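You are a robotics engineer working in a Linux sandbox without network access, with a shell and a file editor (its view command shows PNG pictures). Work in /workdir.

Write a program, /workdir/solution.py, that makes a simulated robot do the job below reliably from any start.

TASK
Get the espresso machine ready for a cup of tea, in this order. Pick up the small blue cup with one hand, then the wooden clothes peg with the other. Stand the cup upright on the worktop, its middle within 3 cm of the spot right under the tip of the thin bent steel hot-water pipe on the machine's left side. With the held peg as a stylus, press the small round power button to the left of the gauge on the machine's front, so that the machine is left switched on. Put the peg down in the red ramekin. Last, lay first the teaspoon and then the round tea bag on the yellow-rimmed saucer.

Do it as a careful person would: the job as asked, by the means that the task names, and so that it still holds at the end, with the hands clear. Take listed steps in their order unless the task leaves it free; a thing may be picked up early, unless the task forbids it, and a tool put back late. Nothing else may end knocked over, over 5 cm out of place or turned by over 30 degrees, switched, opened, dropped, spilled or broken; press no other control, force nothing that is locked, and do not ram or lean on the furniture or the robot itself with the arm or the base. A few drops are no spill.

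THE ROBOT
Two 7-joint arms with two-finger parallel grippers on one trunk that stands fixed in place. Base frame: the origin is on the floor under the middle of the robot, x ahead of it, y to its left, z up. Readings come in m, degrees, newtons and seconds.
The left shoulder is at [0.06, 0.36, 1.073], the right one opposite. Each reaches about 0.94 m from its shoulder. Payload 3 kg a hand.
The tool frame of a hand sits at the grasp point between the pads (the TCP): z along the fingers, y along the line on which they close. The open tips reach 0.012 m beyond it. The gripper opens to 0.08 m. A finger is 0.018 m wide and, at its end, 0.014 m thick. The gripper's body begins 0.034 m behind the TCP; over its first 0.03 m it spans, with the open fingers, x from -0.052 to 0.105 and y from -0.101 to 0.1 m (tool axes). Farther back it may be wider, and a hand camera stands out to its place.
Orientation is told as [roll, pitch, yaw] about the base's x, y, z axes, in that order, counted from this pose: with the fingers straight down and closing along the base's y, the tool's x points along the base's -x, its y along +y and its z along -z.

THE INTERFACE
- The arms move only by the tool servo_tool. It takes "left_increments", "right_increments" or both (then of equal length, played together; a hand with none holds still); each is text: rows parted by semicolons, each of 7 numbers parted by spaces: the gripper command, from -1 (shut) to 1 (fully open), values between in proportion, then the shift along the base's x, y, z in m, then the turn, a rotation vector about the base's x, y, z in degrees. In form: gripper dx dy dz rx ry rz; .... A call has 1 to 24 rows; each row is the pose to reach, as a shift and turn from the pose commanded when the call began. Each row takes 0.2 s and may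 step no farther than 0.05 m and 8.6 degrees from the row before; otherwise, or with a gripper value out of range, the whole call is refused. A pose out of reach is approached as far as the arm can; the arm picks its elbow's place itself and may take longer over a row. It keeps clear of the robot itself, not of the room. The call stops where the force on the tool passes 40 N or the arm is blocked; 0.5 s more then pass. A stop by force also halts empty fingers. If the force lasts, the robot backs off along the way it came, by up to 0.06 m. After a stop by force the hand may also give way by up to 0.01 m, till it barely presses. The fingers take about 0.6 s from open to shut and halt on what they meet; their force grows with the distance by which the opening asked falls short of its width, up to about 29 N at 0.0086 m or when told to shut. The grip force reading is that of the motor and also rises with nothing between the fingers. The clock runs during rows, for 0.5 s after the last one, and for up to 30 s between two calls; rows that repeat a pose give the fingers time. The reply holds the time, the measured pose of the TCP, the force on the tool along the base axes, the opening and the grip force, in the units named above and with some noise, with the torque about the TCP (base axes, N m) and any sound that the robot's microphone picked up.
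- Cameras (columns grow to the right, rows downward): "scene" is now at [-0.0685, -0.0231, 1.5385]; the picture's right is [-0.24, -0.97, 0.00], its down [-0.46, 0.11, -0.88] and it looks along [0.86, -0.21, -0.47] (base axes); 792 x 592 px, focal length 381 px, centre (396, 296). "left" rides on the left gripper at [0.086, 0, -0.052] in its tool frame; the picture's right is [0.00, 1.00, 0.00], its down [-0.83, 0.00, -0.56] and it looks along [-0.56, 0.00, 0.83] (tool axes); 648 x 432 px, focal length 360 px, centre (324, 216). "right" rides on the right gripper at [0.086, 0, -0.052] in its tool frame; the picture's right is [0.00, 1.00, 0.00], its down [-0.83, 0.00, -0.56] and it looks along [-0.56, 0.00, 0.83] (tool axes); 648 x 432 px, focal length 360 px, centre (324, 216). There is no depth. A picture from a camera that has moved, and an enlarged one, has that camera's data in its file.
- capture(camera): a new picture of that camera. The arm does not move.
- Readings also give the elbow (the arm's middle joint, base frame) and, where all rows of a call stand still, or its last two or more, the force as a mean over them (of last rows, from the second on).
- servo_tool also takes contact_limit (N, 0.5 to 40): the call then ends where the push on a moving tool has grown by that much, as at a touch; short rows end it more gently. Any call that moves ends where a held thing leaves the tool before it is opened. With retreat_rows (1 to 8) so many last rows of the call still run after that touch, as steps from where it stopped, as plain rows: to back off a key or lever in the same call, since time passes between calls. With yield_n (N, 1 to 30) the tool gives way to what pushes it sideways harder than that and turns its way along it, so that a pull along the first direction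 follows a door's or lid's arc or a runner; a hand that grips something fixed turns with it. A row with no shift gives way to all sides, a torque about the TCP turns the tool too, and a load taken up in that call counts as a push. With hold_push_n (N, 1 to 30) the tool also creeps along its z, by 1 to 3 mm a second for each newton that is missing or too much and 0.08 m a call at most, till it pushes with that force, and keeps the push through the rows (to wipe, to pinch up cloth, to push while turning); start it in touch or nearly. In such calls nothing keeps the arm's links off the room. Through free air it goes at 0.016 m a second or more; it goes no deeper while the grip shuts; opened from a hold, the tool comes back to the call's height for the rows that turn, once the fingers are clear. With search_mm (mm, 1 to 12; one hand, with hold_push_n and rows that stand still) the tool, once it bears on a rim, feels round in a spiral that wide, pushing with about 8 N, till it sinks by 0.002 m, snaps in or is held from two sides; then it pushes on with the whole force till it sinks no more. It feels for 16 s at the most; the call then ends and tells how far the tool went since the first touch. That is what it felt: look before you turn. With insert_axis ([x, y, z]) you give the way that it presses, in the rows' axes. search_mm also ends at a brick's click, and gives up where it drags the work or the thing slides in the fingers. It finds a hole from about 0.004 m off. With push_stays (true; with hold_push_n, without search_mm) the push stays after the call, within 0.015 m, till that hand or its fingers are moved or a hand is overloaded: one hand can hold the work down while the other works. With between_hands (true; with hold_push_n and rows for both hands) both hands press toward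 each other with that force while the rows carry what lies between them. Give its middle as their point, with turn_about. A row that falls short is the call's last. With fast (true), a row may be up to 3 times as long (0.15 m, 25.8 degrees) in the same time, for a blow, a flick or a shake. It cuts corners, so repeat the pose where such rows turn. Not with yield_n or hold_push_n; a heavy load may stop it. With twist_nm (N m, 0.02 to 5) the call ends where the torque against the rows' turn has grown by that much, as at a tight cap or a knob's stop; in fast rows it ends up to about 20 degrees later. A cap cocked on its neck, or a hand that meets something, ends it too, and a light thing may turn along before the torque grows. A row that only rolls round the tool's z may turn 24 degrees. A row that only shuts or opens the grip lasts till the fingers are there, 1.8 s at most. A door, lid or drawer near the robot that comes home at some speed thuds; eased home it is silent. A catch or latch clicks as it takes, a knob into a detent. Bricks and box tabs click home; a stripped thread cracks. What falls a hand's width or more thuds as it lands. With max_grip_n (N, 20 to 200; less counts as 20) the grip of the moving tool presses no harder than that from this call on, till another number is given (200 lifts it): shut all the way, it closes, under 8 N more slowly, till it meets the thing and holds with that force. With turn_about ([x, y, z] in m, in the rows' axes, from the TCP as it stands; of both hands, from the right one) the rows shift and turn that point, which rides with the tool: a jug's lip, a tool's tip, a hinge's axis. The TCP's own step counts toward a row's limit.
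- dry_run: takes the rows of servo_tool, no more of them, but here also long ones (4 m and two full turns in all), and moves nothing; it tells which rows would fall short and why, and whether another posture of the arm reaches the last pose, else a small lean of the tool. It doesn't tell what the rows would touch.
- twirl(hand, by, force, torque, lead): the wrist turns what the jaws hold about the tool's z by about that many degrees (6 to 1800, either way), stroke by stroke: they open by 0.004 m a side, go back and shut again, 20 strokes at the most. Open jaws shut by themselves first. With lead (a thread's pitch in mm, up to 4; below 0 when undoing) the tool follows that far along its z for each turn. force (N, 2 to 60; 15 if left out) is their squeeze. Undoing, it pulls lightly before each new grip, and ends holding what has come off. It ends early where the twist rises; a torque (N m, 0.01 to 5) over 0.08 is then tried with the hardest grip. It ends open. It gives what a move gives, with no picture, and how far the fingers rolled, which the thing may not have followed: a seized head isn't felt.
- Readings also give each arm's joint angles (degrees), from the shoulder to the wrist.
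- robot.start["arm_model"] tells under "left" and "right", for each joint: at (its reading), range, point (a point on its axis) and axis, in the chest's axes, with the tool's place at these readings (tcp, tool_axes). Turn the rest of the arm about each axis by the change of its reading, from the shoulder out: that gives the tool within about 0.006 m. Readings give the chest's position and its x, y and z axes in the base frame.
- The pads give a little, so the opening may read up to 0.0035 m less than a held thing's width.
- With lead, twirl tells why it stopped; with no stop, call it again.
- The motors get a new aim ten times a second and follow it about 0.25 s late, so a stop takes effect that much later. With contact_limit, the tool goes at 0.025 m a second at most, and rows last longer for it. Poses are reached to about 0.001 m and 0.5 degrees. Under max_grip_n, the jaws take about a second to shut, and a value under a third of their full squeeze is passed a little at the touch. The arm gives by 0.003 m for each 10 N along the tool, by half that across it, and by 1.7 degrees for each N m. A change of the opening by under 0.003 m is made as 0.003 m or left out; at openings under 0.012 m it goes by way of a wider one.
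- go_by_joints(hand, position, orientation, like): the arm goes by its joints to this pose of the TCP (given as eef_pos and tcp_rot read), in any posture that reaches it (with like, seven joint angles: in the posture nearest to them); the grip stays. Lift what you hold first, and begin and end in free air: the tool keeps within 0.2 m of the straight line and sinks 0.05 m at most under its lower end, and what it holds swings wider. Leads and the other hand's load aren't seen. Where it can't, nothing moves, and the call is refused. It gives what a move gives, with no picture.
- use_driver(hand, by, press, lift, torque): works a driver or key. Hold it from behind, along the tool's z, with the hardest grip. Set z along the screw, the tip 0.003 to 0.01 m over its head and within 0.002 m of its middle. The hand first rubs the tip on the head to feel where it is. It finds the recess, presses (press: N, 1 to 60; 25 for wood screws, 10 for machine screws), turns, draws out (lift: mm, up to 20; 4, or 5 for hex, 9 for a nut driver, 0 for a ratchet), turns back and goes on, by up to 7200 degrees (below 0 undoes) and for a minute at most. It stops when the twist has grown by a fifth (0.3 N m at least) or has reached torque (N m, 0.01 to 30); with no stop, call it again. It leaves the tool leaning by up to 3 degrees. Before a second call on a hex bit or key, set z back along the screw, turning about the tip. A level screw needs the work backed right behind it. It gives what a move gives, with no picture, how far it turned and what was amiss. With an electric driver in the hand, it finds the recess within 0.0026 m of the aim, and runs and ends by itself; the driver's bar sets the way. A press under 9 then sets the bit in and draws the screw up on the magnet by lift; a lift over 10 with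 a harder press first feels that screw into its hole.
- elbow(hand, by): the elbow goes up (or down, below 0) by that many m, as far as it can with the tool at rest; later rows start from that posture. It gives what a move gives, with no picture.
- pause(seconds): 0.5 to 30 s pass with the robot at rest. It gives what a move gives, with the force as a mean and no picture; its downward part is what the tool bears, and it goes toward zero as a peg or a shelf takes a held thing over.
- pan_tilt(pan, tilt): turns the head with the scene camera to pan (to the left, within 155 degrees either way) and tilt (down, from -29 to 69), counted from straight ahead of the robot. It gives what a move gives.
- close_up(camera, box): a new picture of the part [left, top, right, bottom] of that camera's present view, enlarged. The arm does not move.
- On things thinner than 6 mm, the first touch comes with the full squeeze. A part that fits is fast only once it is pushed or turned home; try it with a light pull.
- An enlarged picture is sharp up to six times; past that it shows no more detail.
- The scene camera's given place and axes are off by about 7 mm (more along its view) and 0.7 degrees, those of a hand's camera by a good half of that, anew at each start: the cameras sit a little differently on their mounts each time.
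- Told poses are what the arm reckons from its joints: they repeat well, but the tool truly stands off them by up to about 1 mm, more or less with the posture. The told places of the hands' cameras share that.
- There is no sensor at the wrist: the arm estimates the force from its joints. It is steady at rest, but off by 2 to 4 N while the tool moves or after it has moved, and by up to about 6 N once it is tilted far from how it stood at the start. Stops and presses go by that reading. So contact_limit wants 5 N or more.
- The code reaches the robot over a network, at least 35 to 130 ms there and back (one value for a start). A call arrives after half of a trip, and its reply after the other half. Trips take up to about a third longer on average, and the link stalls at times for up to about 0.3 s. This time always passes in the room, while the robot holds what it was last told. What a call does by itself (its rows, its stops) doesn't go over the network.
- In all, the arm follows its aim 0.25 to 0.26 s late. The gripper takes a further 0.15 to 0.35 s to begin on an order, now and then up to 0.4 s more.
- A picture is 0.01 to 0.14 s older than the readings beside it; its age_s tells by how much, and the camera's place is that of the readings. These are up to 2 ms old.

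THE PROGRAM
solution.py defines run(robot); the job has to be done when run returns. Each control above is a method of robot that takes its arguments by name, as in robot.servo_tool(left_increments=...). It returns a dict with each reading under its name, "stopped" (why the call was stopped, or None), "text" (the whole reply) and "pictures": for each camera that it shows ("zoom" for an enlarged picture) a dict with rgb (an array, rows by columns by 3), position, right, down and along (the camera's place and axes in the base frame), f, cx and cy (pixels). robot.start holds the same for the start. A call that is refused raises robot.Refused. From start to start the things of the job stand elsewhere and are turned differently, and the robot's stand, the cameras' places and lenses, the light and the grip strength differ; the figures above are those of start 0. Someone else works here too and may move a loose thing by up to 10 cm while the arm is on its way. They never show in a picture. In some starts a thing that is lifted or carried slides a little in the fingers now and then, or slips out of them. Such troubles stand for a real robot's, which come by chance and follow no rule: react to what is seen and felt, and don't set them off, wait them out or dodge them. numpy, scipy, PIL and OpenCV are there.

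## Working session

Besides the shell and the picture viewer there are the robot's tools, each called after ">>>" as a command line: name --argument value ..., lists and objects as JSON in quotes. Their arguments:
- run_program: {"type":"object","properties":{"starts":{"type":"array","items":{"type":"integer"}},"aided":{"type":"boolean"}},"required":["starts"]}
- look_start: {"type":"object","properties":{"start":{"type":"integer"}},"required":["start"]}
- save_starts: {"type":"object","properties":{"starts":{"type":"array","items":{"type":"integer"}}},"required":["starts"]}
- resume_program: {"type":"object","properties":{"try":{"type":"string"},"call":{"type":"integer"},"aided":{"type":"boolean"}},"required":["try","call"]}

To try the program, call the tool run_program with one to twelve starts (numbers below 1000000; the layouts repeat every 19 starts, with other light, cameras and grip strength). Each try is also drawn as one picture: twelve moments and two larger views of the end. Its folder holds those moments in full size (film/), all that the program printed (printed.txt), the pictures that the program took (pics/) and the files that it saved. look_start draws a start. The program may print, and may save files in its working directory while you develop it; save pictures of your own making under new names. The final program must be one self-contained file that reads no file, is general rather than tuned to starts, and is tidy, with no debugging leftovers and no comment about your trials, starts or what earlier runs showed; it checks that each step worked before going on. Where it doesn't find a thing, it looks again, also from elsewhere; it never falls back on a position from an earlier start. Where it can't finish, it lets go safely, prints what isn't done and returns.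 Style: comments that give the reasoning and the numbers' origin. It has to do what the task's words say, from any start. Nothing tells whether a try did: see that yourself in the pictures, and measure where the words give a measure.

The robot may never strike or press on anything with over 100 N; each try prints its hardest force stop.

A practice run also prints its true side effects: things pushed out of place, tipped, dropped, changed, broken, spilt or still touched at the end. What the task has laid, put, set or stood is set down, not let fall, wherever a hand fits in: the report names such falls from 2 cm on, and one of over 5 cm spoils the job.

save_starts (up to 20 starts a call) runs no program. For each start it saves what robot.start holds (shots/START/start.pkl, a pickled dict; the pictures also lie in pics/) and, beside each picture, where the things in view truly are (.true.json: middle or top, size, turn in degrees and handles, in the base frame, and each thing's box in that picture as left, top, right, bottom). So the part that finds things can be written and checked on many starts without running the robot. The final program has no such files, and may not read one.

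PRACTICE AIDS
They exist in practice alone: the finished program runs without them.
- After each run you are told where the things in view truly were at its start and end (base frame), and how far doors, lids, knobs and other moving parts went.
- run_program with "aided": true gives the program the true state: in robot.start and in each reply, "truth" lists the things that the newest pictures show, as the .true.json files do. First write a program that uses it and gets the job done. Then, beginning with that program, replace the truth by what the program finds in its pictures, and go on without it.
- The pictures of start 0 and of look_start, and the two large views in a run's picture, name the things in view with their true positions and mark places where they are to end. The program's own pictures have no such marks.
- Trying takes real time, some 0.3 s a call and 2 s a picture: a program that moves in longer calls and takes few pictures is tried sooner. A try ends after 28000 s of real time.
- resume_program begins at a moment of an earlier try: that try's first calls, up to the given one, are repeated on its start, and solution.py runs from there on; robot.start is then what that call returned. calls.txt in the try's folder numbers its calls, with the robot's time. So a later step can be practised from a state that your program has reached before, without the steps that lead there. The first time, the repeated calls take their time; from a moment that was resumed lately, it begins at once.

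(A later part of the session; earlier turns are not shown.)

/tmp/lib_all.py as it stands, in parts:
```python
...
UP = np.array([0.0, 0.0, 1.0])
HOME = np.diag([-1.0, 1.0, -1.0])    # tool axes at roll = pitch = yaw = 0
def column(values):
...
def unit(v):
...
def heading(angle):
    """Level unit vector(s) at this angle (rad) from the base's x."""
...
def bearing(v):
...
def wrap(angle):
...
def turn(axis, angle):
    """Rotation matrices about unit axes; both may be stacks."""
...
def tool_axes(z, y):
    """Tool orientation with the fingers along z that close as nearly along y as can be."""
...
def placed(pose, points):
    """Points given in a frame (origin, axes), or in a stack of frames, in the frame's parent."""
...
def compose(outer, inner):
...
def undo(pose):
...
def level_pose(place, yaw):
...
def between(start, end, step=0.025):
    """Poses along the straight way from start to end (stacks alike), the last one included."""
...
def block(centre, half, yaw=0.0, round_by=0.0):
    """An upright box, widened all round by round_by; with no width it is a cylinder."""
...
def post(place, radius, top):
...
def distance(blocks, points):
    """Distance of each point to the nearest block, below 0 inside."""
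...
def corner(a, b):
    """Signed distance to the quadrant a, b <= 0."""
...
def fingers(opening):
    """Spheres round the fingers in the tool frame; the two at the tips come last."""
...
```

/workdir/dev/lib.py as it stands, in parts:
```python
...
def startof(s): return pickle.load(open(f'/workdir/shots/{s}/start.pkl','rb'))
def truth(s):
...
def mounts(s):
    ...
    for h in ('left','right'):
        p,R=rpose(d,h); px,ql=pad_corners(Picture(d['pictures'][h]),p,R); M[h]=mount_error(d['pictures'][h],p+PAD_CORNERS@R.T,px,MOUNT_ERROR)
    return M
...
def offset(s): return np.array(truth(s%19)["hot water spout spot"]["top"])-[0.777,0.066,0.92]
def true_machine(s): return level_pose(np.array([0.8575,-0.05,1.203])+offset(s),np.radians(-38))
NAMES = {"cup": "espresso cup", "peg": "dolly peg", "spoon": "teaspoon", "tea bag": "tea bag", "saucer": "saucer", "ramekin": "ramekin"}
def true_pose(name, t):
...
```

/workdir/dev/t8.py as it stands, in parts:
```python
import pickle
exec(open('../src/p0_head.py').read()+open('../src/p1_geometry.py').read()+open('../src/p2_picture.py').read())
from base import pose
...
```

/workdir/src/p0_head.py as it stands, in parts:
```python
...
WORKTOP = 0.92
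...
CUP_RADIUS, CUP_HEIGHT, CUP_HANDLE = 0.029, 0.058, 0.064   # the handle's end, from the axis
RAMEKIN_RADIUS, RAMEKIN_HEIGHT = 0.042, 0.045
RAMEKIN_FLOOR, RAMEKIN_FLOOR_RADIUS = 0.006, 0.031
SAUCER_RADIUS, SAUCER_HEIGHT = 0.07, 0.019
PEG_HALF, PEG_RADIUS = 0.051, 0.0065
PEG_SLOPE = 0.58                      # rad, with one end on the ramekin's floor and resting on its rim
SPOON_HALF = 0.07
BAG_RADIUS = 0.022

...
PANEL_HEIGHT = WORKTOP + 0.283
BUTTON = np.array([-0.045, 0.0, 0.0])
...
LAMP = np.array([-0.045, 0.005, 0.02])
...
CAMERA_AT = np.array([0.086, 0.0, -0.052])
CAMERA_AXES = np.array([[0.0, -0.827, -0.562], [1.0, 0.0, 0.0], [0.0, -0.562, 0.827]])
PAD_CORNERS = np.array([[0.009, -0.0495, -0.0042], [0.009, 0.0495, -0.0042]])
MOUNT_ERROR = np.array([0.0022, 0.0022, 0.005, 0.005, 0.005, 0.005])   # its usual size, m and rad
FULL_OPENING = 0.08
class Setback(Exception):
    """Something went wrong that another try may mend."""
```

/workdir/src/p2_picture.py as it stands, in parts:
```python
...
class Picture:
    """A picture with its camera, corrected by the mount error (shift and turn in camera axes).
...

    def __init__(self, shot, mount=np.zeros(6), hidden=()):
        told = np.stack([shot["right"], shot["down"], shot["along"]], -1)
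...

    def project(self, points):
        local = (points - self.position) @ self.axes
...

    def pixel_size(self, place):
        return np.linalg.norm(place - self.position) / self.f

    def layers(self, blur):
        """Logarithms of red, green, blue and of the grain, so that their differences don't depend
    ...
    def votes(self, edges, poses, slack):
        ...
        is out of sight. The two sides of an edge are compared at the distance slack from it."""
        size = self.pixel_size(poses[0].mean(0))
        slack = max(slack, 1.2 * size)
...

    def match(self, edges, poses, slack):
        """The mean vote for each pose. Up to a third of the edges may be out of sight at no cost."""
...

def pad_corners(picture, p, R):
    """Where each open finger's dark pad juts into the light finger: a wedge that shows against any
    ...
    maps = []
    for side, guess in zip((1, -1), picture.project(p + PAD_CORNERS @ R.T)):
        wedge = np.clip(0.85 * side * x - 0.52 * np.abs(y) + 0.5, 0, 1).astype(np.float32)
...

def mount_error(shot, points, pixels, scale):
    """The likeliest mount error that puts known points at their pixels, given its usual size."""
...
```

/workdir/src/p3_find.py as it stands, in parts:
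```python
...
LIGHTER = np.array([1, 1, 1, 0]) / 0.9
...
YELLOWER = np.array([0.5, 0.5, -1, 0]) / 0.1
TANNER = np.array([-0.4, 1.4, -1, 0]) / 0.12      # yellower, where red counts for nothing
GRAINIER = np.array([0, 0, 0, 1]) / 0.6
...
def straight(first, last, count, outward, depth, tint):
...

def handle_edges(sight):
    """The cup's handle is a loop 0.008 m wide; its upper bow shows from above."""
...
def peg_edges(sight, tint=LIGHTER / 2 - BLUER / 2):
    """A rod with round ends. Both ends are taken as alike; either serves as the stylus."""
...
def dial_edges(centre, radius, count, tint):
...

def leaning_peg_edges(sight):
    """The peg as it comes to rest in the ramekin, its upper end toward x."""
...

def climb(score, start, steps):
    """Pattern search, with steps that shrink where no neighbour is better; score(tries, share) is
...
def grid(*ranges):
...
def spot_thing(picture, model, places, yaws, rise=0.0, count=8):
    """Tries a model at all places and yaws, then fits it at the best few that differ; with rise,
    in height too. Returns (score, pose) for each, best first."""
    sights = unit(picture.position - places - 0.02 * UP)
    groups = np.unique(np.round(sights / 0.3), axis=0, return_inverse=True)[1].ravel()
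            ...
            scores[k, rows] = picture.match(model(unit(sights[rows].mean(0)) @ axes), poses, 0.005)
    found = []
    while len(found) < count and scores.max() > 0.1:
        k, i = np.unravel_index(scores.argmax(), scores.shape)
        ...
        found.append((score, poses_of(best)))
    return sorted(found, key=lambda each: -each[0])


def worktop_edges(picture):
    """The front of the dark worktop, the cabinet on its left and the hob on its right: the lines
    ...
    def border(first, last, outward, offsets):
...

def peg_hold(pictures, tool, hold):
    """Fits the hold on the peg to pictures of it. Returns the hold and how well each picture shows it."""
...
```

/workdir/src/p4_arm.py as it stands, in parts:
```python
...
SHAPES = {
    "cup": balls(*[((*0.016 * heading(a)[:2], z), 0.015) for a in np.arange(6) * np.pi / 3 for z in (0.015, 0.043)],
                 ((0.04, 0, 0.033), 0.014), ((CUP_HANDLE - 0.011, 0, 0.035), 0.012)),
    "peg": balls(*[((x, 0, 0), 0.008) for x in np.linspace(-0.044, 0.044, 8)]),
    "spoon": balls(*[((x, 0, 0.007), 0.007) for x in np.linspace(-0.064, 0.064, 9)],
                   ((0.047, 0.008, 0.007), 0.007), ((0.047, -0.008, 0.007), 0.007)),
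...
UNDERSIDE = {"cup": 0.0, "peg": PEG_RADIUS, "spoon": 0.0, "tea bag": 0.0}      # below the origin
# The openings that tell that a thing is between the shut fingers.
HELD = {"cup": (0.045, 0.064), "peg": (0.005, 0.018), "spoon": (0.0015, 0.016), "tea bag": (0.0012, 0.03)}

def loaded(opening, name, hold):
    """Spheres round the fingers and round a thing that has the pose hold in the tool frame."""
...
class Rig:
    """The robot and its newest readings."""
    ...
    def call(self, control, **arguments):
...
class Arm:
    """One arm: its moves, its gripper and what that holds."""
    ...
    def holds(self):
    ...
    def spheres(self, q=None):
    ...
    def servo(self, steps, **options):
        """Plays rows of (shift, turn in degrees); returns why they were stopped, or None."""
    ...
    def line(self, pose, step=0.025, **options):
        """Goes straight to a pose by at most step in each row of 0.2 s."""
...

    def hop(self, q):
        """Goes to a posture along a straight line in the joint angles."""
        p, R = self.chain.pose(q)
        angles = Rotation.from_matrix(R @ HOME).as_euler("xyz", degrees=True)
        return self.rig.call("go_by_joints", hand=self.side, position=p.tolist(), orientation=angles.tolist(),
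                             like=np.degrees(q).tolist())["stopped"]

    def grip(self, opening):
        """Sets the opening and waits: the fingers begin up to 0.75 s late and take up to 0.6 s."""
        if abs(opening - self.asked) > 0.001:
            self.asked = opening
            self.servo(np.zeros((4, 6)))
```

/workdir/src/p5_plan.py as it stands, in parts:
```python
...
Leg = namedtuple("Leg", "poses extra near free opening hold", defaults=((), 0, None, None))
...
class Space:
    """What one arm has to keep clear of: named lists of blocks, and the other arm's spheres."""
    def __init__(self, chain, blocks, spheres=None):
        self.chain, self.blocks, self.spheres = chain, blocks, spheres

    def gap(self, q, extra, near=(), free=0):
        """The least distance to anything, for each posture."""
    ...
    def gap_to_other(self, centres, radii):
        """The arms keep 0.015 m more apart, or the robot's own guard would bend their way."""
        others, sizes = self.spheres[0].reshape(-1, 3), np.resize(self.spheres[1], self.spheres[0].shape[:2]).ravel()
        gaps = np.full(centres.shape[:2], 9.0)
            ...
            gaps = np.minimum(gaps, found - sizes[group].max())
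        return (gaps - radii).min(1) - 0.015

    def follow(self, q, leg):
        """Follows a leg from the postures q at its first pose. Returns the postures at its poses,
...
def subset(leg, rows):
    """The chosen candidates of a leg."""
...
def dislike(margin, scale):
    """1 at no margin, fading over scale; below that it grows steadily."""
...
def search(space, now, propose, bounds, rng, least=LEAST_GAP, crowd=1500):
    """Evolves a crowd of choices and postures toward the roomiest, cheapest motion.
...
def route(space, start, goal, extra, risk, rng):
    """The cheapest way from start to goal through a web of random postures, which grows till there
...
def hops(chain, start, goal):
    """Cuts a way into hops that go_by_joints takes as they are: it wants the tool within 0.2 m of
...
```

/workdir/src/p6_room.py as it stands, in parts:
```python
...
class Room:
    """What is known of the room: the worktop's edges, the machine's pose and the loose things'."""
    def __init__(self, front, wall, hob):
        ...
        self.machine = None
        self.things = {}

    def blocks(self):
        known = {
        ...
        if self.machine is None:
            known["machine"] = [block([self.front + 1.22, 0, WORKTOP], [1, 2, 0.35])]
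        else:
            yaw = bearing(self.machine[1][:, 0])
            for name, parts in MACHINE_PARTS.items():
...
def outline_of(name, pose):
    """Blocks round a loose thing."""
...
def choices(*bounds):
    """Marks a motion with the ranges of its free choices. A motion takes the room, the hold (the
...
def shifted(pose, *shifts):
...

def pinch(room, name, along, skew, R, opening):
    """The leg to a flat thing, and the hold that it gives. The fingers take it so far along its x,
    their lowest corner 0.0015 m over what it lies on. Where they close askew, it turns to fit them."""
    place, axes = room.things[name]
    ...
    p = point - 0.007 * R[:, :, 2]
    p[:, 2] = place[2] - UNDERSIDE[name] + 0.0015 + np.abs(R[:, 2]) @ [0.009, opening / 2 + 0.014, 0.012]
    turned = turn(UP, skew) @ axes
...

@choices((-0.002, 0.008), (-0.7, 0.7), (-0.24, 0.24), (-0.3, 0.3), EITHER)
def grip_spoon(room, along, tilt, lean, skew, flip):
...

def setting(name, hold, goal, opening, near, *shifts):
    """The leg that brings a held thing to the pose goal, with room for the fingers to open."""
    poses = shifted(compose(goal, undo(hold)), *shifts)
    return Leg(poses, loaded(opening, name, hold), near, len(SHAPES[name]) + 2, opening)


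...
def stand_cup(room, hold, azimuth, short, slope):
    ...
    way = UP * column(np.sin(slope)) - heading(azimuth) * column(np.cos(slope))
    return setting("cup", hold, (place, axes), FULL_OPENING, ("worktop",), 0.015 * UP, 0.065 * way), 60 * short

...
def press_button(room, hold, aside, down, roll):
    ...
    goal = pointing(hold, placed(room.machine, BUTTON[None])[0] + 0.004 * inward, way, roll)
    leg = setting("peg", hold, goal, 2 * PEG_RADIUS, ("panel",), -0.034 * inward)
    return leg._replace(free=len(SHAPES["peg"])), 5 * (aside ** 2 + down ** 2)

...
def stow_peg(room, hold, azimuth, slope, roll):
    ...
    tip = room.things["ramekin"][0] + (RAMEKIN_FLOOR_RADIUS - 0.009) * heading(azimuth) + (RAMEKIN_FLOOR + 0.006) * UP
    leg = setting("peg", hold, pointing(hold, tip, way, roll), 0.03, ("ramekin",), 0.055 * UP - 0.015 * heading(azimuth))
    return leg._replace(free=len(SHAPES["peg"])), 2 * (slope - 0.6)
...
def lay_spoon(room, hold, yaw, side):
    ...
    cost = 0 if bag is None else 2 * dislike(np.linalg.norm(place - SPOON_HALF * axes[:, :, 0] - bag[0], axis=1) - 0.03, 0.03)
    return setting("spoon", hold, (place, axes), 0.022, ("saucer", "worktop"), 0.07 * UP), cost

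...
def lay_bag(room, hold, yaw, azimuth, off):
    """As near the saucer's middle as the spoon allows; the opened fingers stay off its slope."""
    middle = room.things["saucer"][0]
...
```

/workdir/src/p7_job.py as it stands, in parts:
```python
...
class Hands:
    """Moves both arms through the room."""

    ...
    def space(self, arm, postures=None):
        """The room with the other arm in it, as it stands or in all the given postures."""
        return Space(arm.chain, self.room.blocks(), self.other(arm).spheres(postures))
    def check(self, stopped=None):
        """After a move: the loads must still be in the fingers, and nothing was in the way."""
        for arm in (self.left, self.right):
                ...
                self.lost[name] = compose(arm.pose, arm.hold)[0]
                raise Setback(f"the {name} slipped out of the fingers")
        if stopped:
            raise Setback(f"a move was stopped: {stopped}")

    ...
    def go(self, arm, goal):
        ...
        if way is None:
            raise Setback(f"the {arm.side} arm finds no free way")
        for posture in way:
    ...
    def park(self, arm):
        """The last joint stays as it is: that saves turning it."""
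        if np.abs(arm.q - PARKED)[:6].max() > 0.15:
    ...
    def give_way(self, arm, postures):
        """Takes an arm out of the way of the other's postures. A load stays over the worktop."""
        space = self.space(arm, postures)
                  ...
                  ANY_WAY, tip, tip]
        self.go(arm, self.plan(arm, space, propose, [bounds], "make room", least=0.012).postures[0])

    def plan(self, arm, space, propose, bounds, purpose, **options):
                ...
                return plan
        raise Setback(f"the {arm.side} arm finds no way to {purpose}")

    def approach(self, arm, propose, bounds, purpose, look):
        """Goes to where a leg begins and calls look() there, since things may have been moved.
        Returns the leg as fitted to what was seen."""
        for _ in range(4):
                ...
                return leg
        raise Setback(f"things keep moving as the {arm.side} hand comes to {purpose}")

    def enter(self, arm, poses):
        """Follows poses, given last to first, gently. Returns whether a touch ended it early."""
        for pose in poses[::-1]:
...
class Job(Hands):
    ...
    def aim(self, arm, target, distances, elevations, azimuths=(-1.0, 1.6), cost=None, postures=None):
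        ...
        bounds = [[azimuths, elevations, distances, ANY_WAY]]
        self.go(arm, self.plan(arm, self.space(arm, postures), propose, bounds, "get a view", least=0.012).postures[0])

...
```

```bash
cd /workdir; python3 - <<'E'
# ---------------- pictures
s=open('src/p2_picture.py').read()
i=s.index('    def __init__('); j=s.index('    def project(')
s=s[:i]+'''    def __init__(self, shot, mount, hidden=()):
        self.shot, self.hidden, self.cache = shot, hidden, {}
        self.rgb, self.f, self.middle = shot["rgb"], shot["f"], np.array([shot["cx"], shot["cy"]])
        self.correct(mount)

    def correct(self, mount):
        told = np.stack([self.shot["right"], self.shot["down"], self.shot["along"]], -1)
        self.position = np.asarray(self.shot["position"]) + told @ mount[:3]
        self.axes = told @ turn(mount[3:], 1.0)

'''+s[j:]
s=s.replace('''    def pixel_size(self, place):
        return np.linalg.norm(place - self.position) / self.f

''','''    def sight(self, places):
        """Unit vectors from places toward the camera."""
        return unit(self.position - places)

''').replace("size = self.pixel_size(poses[0].mean(0))","size = np.linalg.norm(poses[0].mean(0) - self.position) / self.f     # of a pixel there")
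i=s.index('def mount_error(')
s=s[:i]+'''def calibrate(pads, panels=(), machine=(0, 0, 0)):
    """The likeliest mount error, given its usual size, and the machine's x, y and yaw. pads is a
    shot, the pads' corners and their pixels; panels are shots with the pixels of the two buttons.
    The pads are near and the buttons far, which tells the camera's shift from its turn."""

    def miss(values):
        mount, (x, y, yaw) = values[:6] * MOUNT_ERROR, values[6:]
        buttons = placed(level_pose([x, y, PANEL_HEIGHT], yaw), np.array([BUTTON, -BUTTON]))
        return np.concatenate([values[:6], (Picture(pads[0], mount).project(pads[1]) - pads[2]).ravel() / 1.5,
                               *[(Picture(shot, mount).project(buttons) - pixels).ravel() / 0.5 for shot, pixels in panels]])
    values = optimize.least_squares(miss, np.r_[np.zeros(6), machine]).x
    return values[:6] * MOUNT_ERROR, level_pose([*values[6:8], PANEL_HEIGHT], values[8])
'''
open('src/p2_picture.py','w').write(s)

# ---------------- finding
s=open('src/p3_find.py').read()
i=s.index('def leaning_peg_edges('); j=s.index('def climb(')
s=s[:i]+s[j:]
s=s.replace("sights = unit(picture.position - places - 0.02 * UP)","sights = picture.sight(places + 0.02 * UP)")
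s=s.replace('''    in height too. Returns (score, pose) for each, best first."""
''','''    in height too. Returns the best score and its pose."""
''').replace('''    found = []
    while len(found) < count and scores.max() > 0.1:''','''    found = [(0.0, None)]
    while len(found) <= count and scores.size and scores.max() > 0.2:''').replace("return sorted(found, key=lambda each: -each[0])","return max(found, key=lambda each: each[0])")
i=s.index('def worktop_edges(')
s=s[:i]+'''def border(pictures, first, last, outward, offsets):
    """Where the dark worktop ends: the offset of a line beyond which it gets lighter, close by and
    farther off. It is taken from the first of the pictures that shows it."""
    edges = straight(np.r_[first, WORKTOP], np.r_[last, WORKTOP], 40, outward, 1, -LIGHTER)
    poses = level_pose(np.outer(offsets, np.abs(outward)), 0 * offsets)
    for picture in pictures:
        scores = np.mean([picture.match(edges, poses, slack) for slack in (0.002, 0.005, 0.012, 0.025)], 0)
        if scores.max() > 0.6:
            return offsets[scores.argmax()]
    raise Setback("the worktop's edges are not in sight")


def handle_pose(picture, place):
    """The pose of a cup at this place, or None where its handle doesn't show."""
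    poses = level_pose(np.tile(place, (90, 1)), np.arange(90) * np.pi / 45)
    scores = picture.match(handle_edges(), poses, 0.003)
    return (place, poses[1][scores.argmax()]) if scores.max() > 0.35 and picture.sight(place)[2] > 0.6 else None


def slipped(hold, rows):
    """A hold after slips along the pads (tool x and z) and a swivel between them."""
    return compose((rows[:, [0]] * X + rows[:, [1]] * UP, turn(Y, rows[:, 2])), hold)


def peg_hold(picture, tool, hold):
    """Fits the hold on the peg to a picture from the side. It stays where that shows too little."""
    place, axes = compose(tool, hold)
    edges = peg_edges(picture.sight(place) @ axes, TANNER)

    def score(rows, share):
        shown = picture.match(edges, compose(tool, slipped(hold, rows)), 0.002 + 0.002 * share)
        return shown - np.linalg.norm(rows * [6, 6, 0.2], axis=1)      # small slips are likelier
    tries = grid(np.arange(-6, 7) * 0.003, np.arange(-6, 7) * 0.003, np.arange(-12, 13) * 0.05)
    best, shown = climb(score, tries[score(tries, 1).argmax()], [0.002, 0.002, 0.03])
    print("   peg hold", round(shown, 2), best.round(4))
    return tuple(part[0] for part in slipped(hold, best[None])) if shown > 0.35 else hold


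def lamp_glow(picture, machine):
    """Near 1 where the lamp over the power button is lighter than the panel, near -1 where it is dark."""
    return picture.match(dial_edges(LAMP, 0.0037, 12, 2 * LIGHTER), (machine[0][None], machine[1][None]), 0.003)[0]


def evenly(count, whole=2 * np.pi):
    return np.arange(count) * whole / count


# How the things look on the worktop, the most distinctive first: model, yaws to try, heights of its
# origin and of its top, and the least score. That lies between what the thing and other things get.
Look = namedtuple("Look", "model yaws origin top least")
LOOKS = {
    "saucer": Look(saucer_edges, evenly(1), 0, SAUCER_HEIGHT, 0.55),
    "ramekin": Look(ramekin_edges, evenly(1), 0, RAMEKIN_HEIGHT, 0.5),
    "cup": Look(cup_edges, evenly(1), 0, CUP_HEIGHT, 0.55),
    "spoon": Look(spoon_edges, evenly(56), 0, 0.008, 0.72),
    "peg": Look(peg_edges, evenly(24, np.pi), PEG_RADIUS, PEG_RADIUS, 0.72),
    "tea bag": Look(bag_edges, evenly(4, np.pi), 0, 0.006, 0.8),
}

# How they look where they are to end: the holder, the tint against it, a pose that they rest in,
# and how far from the holder's middle that pose's origin may lie. The peg leans on the rim; the
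# spoon counts by its bowl, since its handle lies on the rim.
Rest = namedtuple("Rest", "holder tint yaws pose reach least")
RESTS = {
    "peg": Rest("ramekin", TANNER, evenly(48), (np.array([0.017, 0, 0.04]), turn(Y, -0.6)), 0.008, 0.45),
    "spoon": Rest("saucer", GRAINIER, evenly(56), (np.array([-0.0475, 0, 0.013]), turn(Y, 0.1)), 0.045, 0.5),
    "tea bag": Rest("saucer", YELLOWER - LIGHTER, evenly(4, np.pi), (0.007 * UP, np.eye(3)), 0.04, 0.5),
}


def spot_resting(picture, name, middle):
    """The pose of a thing in or on its holder, which stands at middle, or None."""
    rest = RESTS[name]

    def model(sight):
        edges = LOOKS[name].model(sight @ rest.pose[1], rest.tint)
        return np.c_[placed(rest.pose, edges[:, :3]), edges[:, 3:6] @ rest.pose[1].T, edges[:, 6:]]
    offsets = grid(np.arange(-12, 13) * 0.004, np.arange(-12, 13) * 0.004, [0])
    score, pose = spot_thing(picture, model, middle + offsets[np.linalg.norm(offsets, axis=1) <= rest.reach], rest.yaws)
    print("   resting", name, round(score, 2), pose and np.linalg.norm(pose[0] - middle).round(3))
    if score > rest.least and np.linalg.norm(pose[0] - middle) < rest.reach + 0.008:
        return compose(pose, rest.pose)
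    return None
'''
s=s.replace("def handle_edges(sight):","def handle_edges():")
open('src/p3_find.py','w').write(s)
s=open('src/p0_head.py').read()
import re
s=re.sub(r'PEG_SLOPE = .*\n','',s).replace("BAG_RADIUS = 0.022","BAG_RADIUS = 0.023").replace("SAUCER_RADIUS, SAUCER_HEIGHT = 0.07, 0.019\n","SAUCER_RADIUS, SAUCER_HEIGHT = 0.07, 0.019\nSAUCER_FLOOR, SAUCER_FLOOR_RADIUS = 0.006, 0.04\n")
open('src/p0_head.py','w').write(s)

# ---------------- arm
s=open('src/p4_arm.py').read()
s=s.replace('''# The openings that tell that a thing is between the shut fingers.
HELD = {"cup": (0.045, 0.064), "peg": (0.005, 0.018), "spoon": (0.0015, 0.016), "tea bag": (0.0012, 0.03)}''',
'''# The openings that tell that a thing is between the shut fingers. A spoon on its edge leaves 0.001 m.
HELD = {"cup": (0.045, 0.064), "peg": (0.005, 0.018), "spoon": (0.0007, 0.016), "tea bag": (0.0007, 0.03)}
# The openings that set it free. The folded tea bag springs back to as much as 0.049 m.
FREED = {"cup": FULL_OPENING, "peg": 0.03, "spoon": 0.022, "tea bag": 0.056}''')
i=s.index('    def hop('); j=s.index('    def grip(')
s=s[:i]+'''    def hop(self, q):
        """Goes to a posture along a straight line in the joint angles. Where go_by_joints refuses
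        that, the servo leads the tool along the same way."""
        places, axes = self.chain.pose(np.linspace(self.q, q, 25))
        angles = Rotation.from_matrix(axes[-1] @ HOME).as_euler("xyz", degrees=True)
        try:
            return self.rig.call("go_by_joints", hand=self.side, position=places[-1].tolist(),
                                 orientation=angles.tolist(), like=np.degrees(q).tolist())["stopped"]
        except Setback:
            p, R = self.pose
            return self.servo(np.c_[places - p, Rotation.from_matrix(axes @ R.T).as_rotvec(degrees=True)][1:])

'''+s[j:]
open('src/p4_arm.py','w').write(s)

# ---------------- room
s=open('src/p6_room.py').read()
s=s.replace('''            known["machine"] = [block([self.front + 1.22, 0, WORKTOP], [1, 2, 0.35])]
''','''            known["machine"] = [block([self.front + 1.22, 0, WORKTOP], [1, 2, 0.35])]
            known["loose things"] = [block([self.front + 1, 0, WORKTOP], [1, 2, 0.08])]
''')
s=s.replace('''def pinch(room, name, along, skew, R, opening):
    """The leg to a flat thing, and the hold that it gives. The fingers take it so far along its x,
    their lowest corner 0.0015 m over what it lies on. Where they close askew, it turns to fit them."""''','''def pinch(room, name, along, skew, R, opening, over=0.0015):
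    """The leg to a flat thing, and the hold that it gives. The fingers take it so far along its x,
    their lowest corner a little over what it lies on. Where they close askew, it turns to fit them."""''').replace("UNDERSIDE[name] + 0.0015 + np.abs","UNDERSIDE[name] + over + np.abs")
i=s.index('@choices((-0.002, 0.008)'); j=s.index('def setting(')
s=s[:i]+'''@choices((-0.002, 0.012), (-0.7, 0.7), (-0.24, 0.24), (-0.3, 0.3), EITHER, (0.0015, 0.0055))
def grip_spoon(room, along, tilt, lean, skew, flip, over):
    """Near the neck, where the spoon balances and its handle arches 0.01 m over the worktop.
    Fingers that lean roll the flat handle on its edge, so they rather take it higher up."""
    R = leaning(bearing(room.things["spoon"][1][:, 0]) + skew, tilt, lean, flip)
    cost = tilt ** 2 + 3 * np.abs(lean) + 30 * lean ** 2 + 2 * np.abs(skew) + 100 * over
    return pinch(room, "spoon", along, skew, R, 0.024, over), cost


@choices(ANY_WAY, (-0.5, 0.5))
def grip_bag(room, azimuth, tilt):
    """Across its middle, rather the narrow way: it folds between the fingers and springs back later."""
    none, askew = 0 * tilt, azimuth - bearing(room.things["tea bag"][1][:, 0])
    leg = pinch(room, "tea bag", none, none, leaning(azimuth, tilt, none, none), 0.062)
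    return leg, 2 * tilt ** 2 + 0.4 * np.sin(askew) ** 2


'''+s[j:]
s=s.replace('''def setting(name, hold, goal, opening, near, *shifts):
    """The leg that brings a held thing to the pose goal, with room for the fingers to open."""
    poses = shifted(compose(goal, undo(hold)), *shifts)
    return Leg(poses, loaded(opening, name, hold), near, len(SHAPES[name]) + 2, opening)
''','''def setting(name, hold, goal, near, *shifts):
    """The leg that brings a held thing to the pose goal, with room for the fingers to open."""
    poses = shifted(compose(goal, undo(hold)), *shifts)
    return Leg(poses, loaded(FREED[name], name, hold), near, len(SHAPES[name]) + 2, FREED[name])


def set_aside(name):
    """The motion that puts a thing on any free place of the worktop, as it lay."""
    @choices((0, 1), (0, 1), ANY_WAY)
    def motion(room, hold, depth, width, yaw):
        place = np.c_[room.front + 0.07 + 0.2 * depth, room.hob + 0.07 + (room.wall - room.hob - 0.14) * width,
                      0 * yaw + WORKTOP + UNDERSIDE[name] + 0.001]
        taken = [b for other, pose in room.things.items() for b in outline_of(other, pose)] + [post(room.spot, 0.04, 1)]
        leg = setting(name, hold, (place, turn(UP, yaw)), ("worktop",), 0.03 * UP, 0.04 * UP)
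        return leg, 2 * dislike(distance(taken, place) - 0.04, 0.04)
    return motion
''')
s=s.replace('(place, axes), FULL_OPENING, ("worktop",), 0.015','(place, axes), ("worktop",), 0.015')
s=s.replace('''    leg = setting("peg", hold, goal, 2 * PEG_RADIUS, ("panel",), -0.034 * inward)
    return leg._replace(free=len(SHAPES["peg"])), 5 * (aside ** 2 + down ** 2)''','''    poses = shifted(compose(goal, undo(hold)), -0.034 * inward)
    return Leg(poses, loaded(2 * PEG_RADIUS, "peg", hold), ("panel",), len(SHAPES["peg"])), 5 * (aside ** 2 + down ** 2)''')
s=s.replace('roll), 0.03, ("ramekin",)','roll), ("ramekin",)').replace('(place, axes), 0.022, ("saucer"','(place, axes), ("saucer"')
i=s.index('''    """As near the saucer's middle as'''); j=s.index('GRIPS =')
s=s[:i]+'''    """As near the saucer's middle as the spoon allows, and just so high that the opened fingers
    stay off its slope."""
    middle, axes = room.things["saucer"][0], turn(UP, yaw)
    place = middle + column(off) * heading(azimuth)
    tips = placed(compose((place, axes), undo(hold)), grid([-0.009, 0.009], [-0.042, 0.042], [0.012]))
    out = np.linalg.norm((tips - middle)[..., :2], axis=-1).max(1)
    height = np.interp(out, [SAUCER_FLOOR_RADIUS, SAUCER_RADIUS], [SAUCER_FLOOR, SAUCER_HEIGHT]) + 0.003
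    return setting("tea bag", hold, (place + column(height) * UP, axes), ("saucer", "worktop"), 0.07 * UP), 60 * out


'''+s[j:]
open('src/p6_room.py','w').write(s)
E
cat > src/p7_hands.py <<'E'
# ---------------------------------------------------------------- moving

PARKED = np.radians([0, -50, 0, 120, 0, 110, 0])    # folded beside the head, far from the worktop
GUARD = 8       # N: a push that ends a close approach; the force reading itself strays by up to 4


class NoWay(Setback):
    """The planner found no motion. It searches at random, so it may find one next time."""


class Hands:
    """Moves both arms through the room."""

    def __init__(self, robot):
        self.rig = Rig(robot)
        self.arms = self.left, self.right = Arm(self.rig, "left"), Arm(self.rig, "right")
        self.rng = np.random.default_rng(0)
        self.room = None

    def other(self, arm):
        return self.left if arm is self.right else self.right

    def space(self, arm, postures=None):
        """The room with the other arm in it, as it stands or in all the given postures."""
        return Space(arm.chain, self.room.blocks(), self.other(arm).spheres(postures))

    def check(self, stopped=None):
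        """After a move: the loads must still be in the fingers, and nothing was in the way."""
        for arm in self.arms:
            if arm.load and not arm.holds():
                name, arm.load = arm.load, None
                self.room.last_seen[name] = compose(arm.pose, arm.hold)[0]
                arm.grip(FREED[name])
                raise Setback(f"the {name} slipped out of the fingers")
        if stopped:
            raise Setback(f"a move was stopped: {stopped}")

    def risk(self, arm, q):
        if not arm.load:
            return np.zeros(len(q))
        return self.room.risk(compose(arm.chain.pose(q), arm.hold)[0]) * (3 if arm.load == "cup" else 1)

    def go(self, arm, goal):
        if np.abs(goal - arm.q).max() < 0.02:
            return
        way = route(self.space(arm), arm.q, goal, arm.extra(), lambda q: self.risk(arm, q), self.rng)
        if way is None:
            raise NoWay(f"the {arm.side} arm finds no free way")
        for posture in way:
            for q in hops(arm.chain, arm.q, posture):
                self.check(arm.hop(q))

    def park(self, arm):
        """The last joint stays as it is: that saves turning it."""
        if np.abs(arm.q - PARKED)[:6].max() > 0.15:
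            self.go(arm, np.r_[PARKED[:6], np.clip(arm.q[6], -1.5, 1.5)])

    def give_way(self, arm, postures, gap=0.02):
        """Takes an arm out of the way of the other's postures. A load stays over the worktop."""
        space = self.space(arm, postures)
        if space.gap_to_other(*arm.spheres())[0] > gap:
            return
        if not arm.load:
            return self.park(arm)
        room, axes = self.room, compose(arm.pose, arm.hold)[1]

        def propose(x, y, z, yaw, roll, pitch):
            thing = np.stack([x, y, z], -1), turn(UP, yaw) @ turn(np.stack([roll, pitch, 0 * roll], -1), 1.0) @ axes
            return [(Leg([compose(thing, undo(arm.hold))], arm.extra()), 0.3 * room.risk(thing[0]))]
        tip = (-0.05, 0.05) if arm.load == "cup" else (-1, 1)
        bounds = [(room.front - 0.05, room.front + 0.35), (room.hob, room.wall), (WORKTOP + 0.02, WORKTOP + 0.35),
                  ANY_WAY, tip, tip]
        space.apart += gap - 0.02
        self.go(arm, self.plan(arm, space, propose, [bounds], "make room", least=0.012).postures[0])

    def plan(self, arm, space, propose, bounds, purpose, **options):
        for _ in range(3):
            plan = search(space, arm.q, propose, bounds, self.rng, **options)
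            if plan:
                return plan
        raise NoWay(f"the {arm.side} arm finds no way to {purpose}")

    def reach(self, arm, plan):
        """Goes to where a plan's leg begins. Where there is no way, the other arm makes more room."""
        postures = np.r_[np.linspace(arm.q, plan.postures[-1], 8), plan.postures]
        self.give_way(self.other(arm), postures)
        try:
            self.go(arm, plan.postures[-1])
        except NoWay:
            self.give_way(self.other(arm), postures, 0.07)
            self.go(arm, plan.postures[-1])

    def approach(self, arm, propose, bounds, purpose, look):
        """Goes to where a leg begins and calls look() there, since things may have been moved.
        Returns the leg as fitted to what was seen."""
        for _ in range(4):
            plan = self.plan(arm, Space(arm.chain, self.room.blocks()), propose, bounds, purpose)
            if not arm.load:
                arm.grip(max(arm.asked, plan.leg.opening))
            self.reach(arm, plan)
            if not arm.load:
                arm.grip(plan.leg.opening)
            look(plan)
            leg = subset(propose(*column(plan.choice))[0][0], [0])
            way_in = leg._replace(poses=[tuple(part[None] for part in arm.pose), *leg.poses[::-1]])
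            _, gap, freedom, miss = self.space(arm).follow(arm.q[None], way_in)
            leg = subset(leg, 0)
            if gap[0] > 0.001 and freedom[0] > 0 and miss[0] < 0.001 and len(between(arm.pose, leg.poses[-1])) < 2:
                return leg
            print("   again", gap, freedom, miss, len(between(arm.pose, leg.poses[-1])))
        raise Setback(f"things keep moving as the {arm.side} hand comes to {purpose}")

    def enter(self, arm, poses):
        """Follows poses, given last to first, gently. Returns whether a touch ended it early."""
        for pose in poses[::-1]:
            touched = arm.line(pose, contact_limit=GUARD)
            self.check()
            if touched:
                return True
        return False

    def leave(self, arm, poses):
        for pose in poses:
            self.check(arm.line(pose, 0.015))

    def aim(self, arm, target, distances, elevations, azimuths=ANY_WAY, cost=None, postures=None):
        """Brings a hand's camera to look at the target, with nothing in between. cost prices the
        camera's axes. The other arm may be about to take the given postures."""
        def propose(azimuth, elevation, away, roll):
            along = heading(azimuth) * column(np.cos(elevation)) - UP * column(np.sin(elevation))
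            # The target sits a little above the picture's middle, away from the fingers.
            camera = turn(along, roll) @ tool_axes(along, heading(azimuth)) @ turn(X, -0.15)
            R = camera @ CAMERA_AXES.T
            p = target - column(away) * along - R @ CAMERA_AT
            sight = CAMERA_AT + column(np.linspace(0.04, away - 0.08, 9, axis=1)) * (CAMERA_AXES @ turn(X, 0.15) @ UP)
            own = arm.extra()
            extra = np.concatenate([np.insert(sight, 3, 0.012, 2), np.broadcast_to(own, (len(p), *own.shape))], 1)
            return [(Leg([(p, R)], extra), 3 * away + (cost(camera) if cost else 0))]
        bounds = [[azimuths, elevations, distances, ANY_WAY]]
        self.go(arm, self.plan(arm, self.space(arm, postures), propose, bounds, "get a view", least=0.012).postures[0])
E
cat > src/p8_eyes.py <<'E'
# ---------------------------------------------------------------- looking

MOVED = 0.012       # m: a smaller change in a thing's place may be an error of measurement
MOVED_AT_MOST = 0.12


class Eyes(Hands):
    """Keeps what is known of the room up to date with the hand cameras."""

    def __init__(self, robot):
        super().__init__(robot)
        self.pads, self.panels = {}, []
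        self.first_pictures = []
        for arm in self.arms:
            shot, (p, R) = robot.start["pictures"][arm.side], arm.pose
            corners = placed((p, R), PAD_CORNERS)
            pixels, quality = pad_corners(Picture(shot, arm.mount), corners)
            self.pads[arm] = (shot, corners, pixels) if quality > 0.4 else (shot, corners[:0], pixels[:0])
            arm.mount = calibrate(self.pads[arm])[0]
            self.first_pictures.append(self.picture(arm.side, arm.mount, shot))

    def picture(self, camera, mount, shot=None):
        shot = shot or self.rig.call("capture", camera=camera)["pictures"][camera]
        hidden = [np.c_[centres[0], radii] for centres, radii in (arm.spheres() for arm in self.arms)]
        return Picture(shot, mount, np.concatenate(hidden))

    def view(self, arm):
        return self.picture(arm.side, arm.mount)

    def see_room(self):
        """Each edge is measured by the hand that starts more nearly over it; the head looks last."""
        left, right = self.first_pictures

        def pictures(*first):
            yield from first
            self.rig.call("pan_tilt", pan=self.rng.uniform(-20, 10), tilt=40)
            yield self.picture("scene", np.zeros(6))
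        # From the robot's side, the worktop's dark front face adds about 0.01 m.
        front = border(pictures(right, left), [0, -0.25], [0, 0.1], -X, np.arange(0.35, 0.75, 0.001)) + 0.01
        wall = border(pictures(left, right), [front + 0.02, 0], [front + 0.3, 0], Y, np.arange(0, 0.5, 0.001))
        # The hob's dark skirt looks like worktop for 0.007 m.
        hob = border(pictures(right, left), [front + 0.08, 0], [front + 0.35, 0], -Y, np.arange(-0.55, -0.1, 0.001)) + 0.007
        self.room = Room(front, wall, hob)

    def see_machine(self):
        """Looks for the panel with the right camera. Every view of it improves the machine's pose
        and that camera's calibration. Returns the picture."""
        room, picture = self.room, self.view(self.right)
        if room.machine is None:
            places = grid(room.front + np.arange(0.2, 0.5, 0.005), np.arange(room.hob, room.wall, 0.005), [PANEL_HEIGHT])
            yaws = np.arange(-1.5, 0.5, 0.15)
        else:
            places = room.machine[0] + grid(*[np.arange(-3, 4) * 0.004] * 2, [0])
            yaws = bearing(room.machine[1][:, 0]) + np.array([-0.02, 0.02])
        score, pose = spot_thing(picture, panel_edges, places, yaws, rise=0.003)
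        print("   panel", round(score, 2))
        if score < 0.65:
            raise Setback("the machine's panel is not in sight")
        self.panels.append((picture.shot, picture.project(placed(pose, np.array([BUTTON, -BUTTON])))))
        self.right.mount, room.machine = calibrate(self.pads[self.right], self.panels, [*pose[0][:2], bearing(pose[1][:, 0])])
        picture.correct(self.right.mount)
        return picture

    def find(self, picture, name, reach, flattest):
        """The pose of a thing on the worktop, within reach of where it was last seen, or None.
        Places are left out where the sight is flatter than given or something else is in it."""
        room, look, last = self.room, LOOKS[name], self.room.last_seen.get(name)
        places = grid(room.front + np.arange(0, 0.45, 0.004), np.arange(room.hob, room.wall, 0.004), [WORKTOP + look.origin])
        if last is not None:
            places = places[np.linalg.norm((places - last)[:, :2], axis=1) < reach]
        sights = picture.sight(places)
        rays = (places + (look.top - look.origin) * UP)[:, None] + sights[:, None] * column(np.arange(12) * 0.008)
        others = [b for other, blocks in room.blocks().items() for b in blocks
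                  if other not in (name, "worktop") and (other not in RESTS or name in RESTS)]
        clear = (distance(others, rays).min(1) > 0) & (sights[:, 2] > flattest) & (sights @ picture.axes[:, 2] < -0.5)
        score, pose = spot_thing(picture, look.model, places[clear], look.yaws)
        self.score = score
        return pose if score > look.least else None

    def glance(self, picture, *wanted):
        """Measures the wanted things, and notes which of the others have been moved. Returns the
        names of those seen."""
        room, seen = self.room, set()
        for name in LOOKS:
            if name in (self.left.load, self.right.load) or name in room.stowed:
                continue
            old, flattest = room.things.get(name), 0.0 if name in wanted else 0.45
            pose = old and self.find(picture, name, MOVED, flattest)
            stayed = bool(pose)
            pose = pose or self.find(picture, name, MOVED_AT_MOST if old else 1.0, flattest)
            if pose and name == "cup":
                pose = handle_pose(picture, pose[0]) or (stayed and (pose[0], old[1]))
            elif pose and old and name in ("peg", "tea bag") and pose[1][:, 0] @ old[1][:, 0] < 0:
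                pose = pose[0], turn(UP, np.pi) @ pose[1]       # both ends look alike
            if pose:
                seen.add(name)
                if name in wanted or not stayed:
                    room.note(name, pose)
        return seen

    def locate(self, name):
        """Makes sure that a thing's place is known. It is looked for from above: where it was last
        seen, then elsewhere, with a hand that is free if there is one."""
        room = self.room
        arm = self.left if self.right.load and not self.left.load else self.right
        for attempt in range(4):
            if name in room.things:
                return
            target = np.array([room.front + 0.16, self.rng.uniform(room.hob + 0.15, room.wall - 0.15), WORKTOP])
            if attempt % 2 == 0 and name in room.last_seen:
                target[:2] = np.clip(room.last_seen[name][:2], [room.front, room.hob], [room.front + 0.27, room.wall - 0.05])
            if attempt == 1 and not self.other(arm).load:
                self.park(self.other(arm))
            azimuth = self.rng.uniform(-1.5, 2.5)
            self.aim(arm, target, (0.33, 0.45), (0.8, 1.55), cost=lambda camera: 4 * camera[:, 2, 2]
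                     - min(attempt, 1) * 2 * camera[:, :, 2] @ heading(azimuth))
            self.glance(self.view(arm), name)
        if name not in room.things:
            raise Setback(f"the {name} is nowhere to be seen")

    def confirm(self, picture, name):
        """The thing must be seen; otherwise its place is forgotten."""
        if name not in self.glance(picture, name):
            self.room.things.pop(name, None)
            raise Setback(f"the {name} is not where it was")

    def rests(self, name):
        """Whether a thing is seen in or on its holder: from where the right hand is, else from above."""
        room, holder = self.room, RESTS[name].holder
        room.stowed.add(name)
        for attempt in range(3):
            if attempt:
                self.locate(holder)
                azimuth = self.rng.uniform(-1.5, 2.5)
                self.aim(self.right, room.things[holder][0], (0.24, 0.35), (0.9, 1.55), cost=lambda camera: 6 * camera[:, 2, 2]
                         - (attempt - 1) * 3 * camera[:, :, 2] @ heading(azimuth))
            picture = self.view(self.right)
            if holder not in self.glance(picture, holder):
                if attempt:
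                    del room.things[holder]
                continue
            pose = spot_resting(picture, name, room.things[holder][0])
            if pose:
                room.note(name, pose)
                return True
        room.stowed.remove(name)
        room.things.pop(name, None)
        return False

    def cup_stands(self):
        """Whether the cup is seen upright under the pipe: its axis and its middle, which the handle
        puts 0.02 m off the axis, must both lie within 0.03 m less the error of measurement."""
        room = self.room
        if "cup" not in self.glance(self.view(self.right), "cup"):
            room.things.pop("cup", None)
            self.locate("cup")
        place, axes = room.things["cup"]
        return max(np.linalg.norm(place + out * axes[:, 0] - room.spot) for out in (0, 0.02)) < 0.025
E
cat > src/p9_job.py <<'E'
# ---------------------------------------------------------------- the job

TRIES = 8


class Job(Eyes):
    """The steps of the task. Each checks its result, and can be begun anew after a setback."""

    def __init__(self, robot):
        super().__init__(robot)
        self.pressed = False

    def take(self, arm, name, *uses):
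        """Picks a thing up with a grip that suits the motions which are to follow."""
        if arm.load == name:
            return
        room, motions = self.room, [GRIPS[name], *uses]
        cuts = np.cumsum([len(motion.bounds) for motion in motions])

        def propose(*choice):
            grip = motions[0](room, *choice[:cuts[0]])
            return [grip] + [use(room, grip[0].hold, *choice[first:last]) for use, first, last in zip(uses, cuts, cuts[1:])]
        self.locate(name)
        leg = self.approach(arm, propose, [motion.bounds for motion in motions], f"take the {name}",
                            lambda plan: self.confirm(self.view(arm), name))
        if self.enter(arm, leg.poses) and np.linalg.norm(arm.pose[0] - leg.poses[0][0]) > 0.003:
            self.leave(arm, leg.poses[1:])
            del room.things[name]
            raise Setback(f"the fingers met something on their way to the {name}")
        arm.grip(0.0)
        arm.load, arm.hold = name, leg.hold
        del room.things[name]
        if not arm.holds():
            arm.load = None
            arm.grip(leg.opening)
            self.leave(arm, leg.poses[1:])
            raise Setback(f"the fingers missed the {name}")
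        self.leave(arm, shifted(arm.pose, 0.02 * UP)[1:])

    def bring(self, arm, motion, purpose, look):
        return self.approach(arm, lambda *choice: [motion(self.room, arm.hold, *choice)], [motion.bounds], purpose, look)

    def put(self, arm, motion, look=lambda plan: None, beyond=0.0):
        """Sets the load down: it may go beyond its place by that much to find the ground."""
        name = arm.load
        leg = self.bring(arm, motion, f"put the {name} down", look)
        p, R = leg.poses[0]
        if self.enter(arm, [(p - beyond * UP, R), *leg.poses[1:]]) and np.linalg.norm(arm.pose[0] - p) > 0.015:
            self.leave(arm, leg.poses[1:])
            raise Setback(f"the {name} met something on its way down")
        place, axes = compose(arm.pose, arm.hold)
        self.room.note(name, (place - (place[2] - WORKTOP) * UP * (name == "cup"), axes))
        arm.load = None
        arm.grip(leg.opening)
        self.leave(arm, leg.poses[1:])

    def watch(self, plan, target, elevations, azimuths, cost=lambda along: 0):
        """Brings the right camera to see the target and, from the side, the peg in the left hand."""
        closing = self.left.pose[1][:, 1]
        self.aim(self.right, target, (0.24, 0.42), elevations, azimuths, postures=plan.postures, cost=lambda camera:
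                 cost(camera[:, :, 2]) + 6 * np.maximum(0.6 - np.abs(camera[:, :, 2] @ closing), 0))

    def look_round(self):
        """The machine stands at the back, toward the corner. Two views of it, with the camera
        rolled apart, let the camera's own errors be told from the machine's place."""
        if self.room is None:
            self.see_room()
        room, right = self.room, self.right
        self.park(self.left)
        if room.machine is None:
            aside = self.rng.uniform(-0.1, 0.2) if self.setbacks else 0
            self.aim(right, np.array([room.front + 0.26, room.wall - 0.33 + aside, PANEL_HEIGHT + 0.02]),
                     (0.22, 0.3), (0.15, 0.4), np.array([0.55, 0.9]) - 2 * aside)
            self.see_machine()
        first = Picture(self.panels[0][0], right.mount).axes
        self.aim(right, room.machine[0], (0.2, 0.3), (0.3, 0.7), bearing(room.machine[1][:, 1]) + np.array([-0.5, 0.5]),
                 lambda camera: camera[:, :, 0] @ first[:, 0] + 3 * camera[:, :, 2] @ first[:, 2])
        self.see_machine()
        self.first_pictures[1].correct(right.mount)
        self.glance(self.first_pictures[1])

    def take_cup(self):
        self.take(self.right, "cup", stand_cup)

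    def take_peg(self):
        self.take_cup()
        self.locate("ramekin")
        self.take(self.left, "peg", press_button, stow_peg)

    def place_cup(self):
        if self.right.load or not self.cup_stands():
            self.take_cup()
            self.put(self.right, stand_cup, beyond=0.003)
            if not self.cup_stands():
                raise Setback("the cup is not under the pipe")

    def lamp_is_lit(self, picture):
        glow = lamp_glow(picture, self.room.machine)
        print("   lamp", round(glow, 2))
        if abs(glow) < 0.4:
            raise Setback("the power lamp is not in sight")
        return glow > 0

    def switch_on(self):
        """The button toggles, so after a press the lamp decides whether to press again."""
        left, room = self.left, self.room
        inward = room.machine[1][:, 1]
        if self.pressed:
            self.aim(self.right, room.machine[0], (0.24, 0.4), (0, 0.8), bearing(inward) + np.array([-0.6, 0.6]))
            if self.lamp_is_lit(self.see_machine()):
                return
            self.pressed = False
        self.locate("ramekin")
        self.take(left, "peg", press_button, stow_peg)

        def look(plan):
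            self.watch(plan, placed(room.machine, BUTTON[None])[0] - 0.01 * inward, (-0.1, 0.8),
                       bearing(inward) + np.array([-0.8, 0.8]), lambda along: 6 * np.maximum(0.75 - along @ inward, 0))
            left.hold = peg_hold(self.see_machine(), left.pose, left.hold)
        leg = self.bring(left, press_button, "press the button", look)
        self.leave(left, leg.poses[1:])
        self.pressed = True
        self.press(leg.poses[0], inward)
        self.leave(left, leg.poses[1:])
        picture = self.see_machine()
        left.hold = peg_hold(picture, left.pose, left.hold)
        if not self.lamp_is_lit(picture):
            self.pressed = False
            raise Setback("the machine is still off")

    def press(self, pose, inward):
        """Goes in by 0.002 m at a time, till the button clicks or the push is more than a switch takes."""
        rest = np.array(self.rig.readings["left_ft_force"])
        for depth in np.arange(-0.008, 0.015, 0.002):
            self.left.line((pose[0] + depth * inward, pose[1]), 0.005, contact_limit=15)
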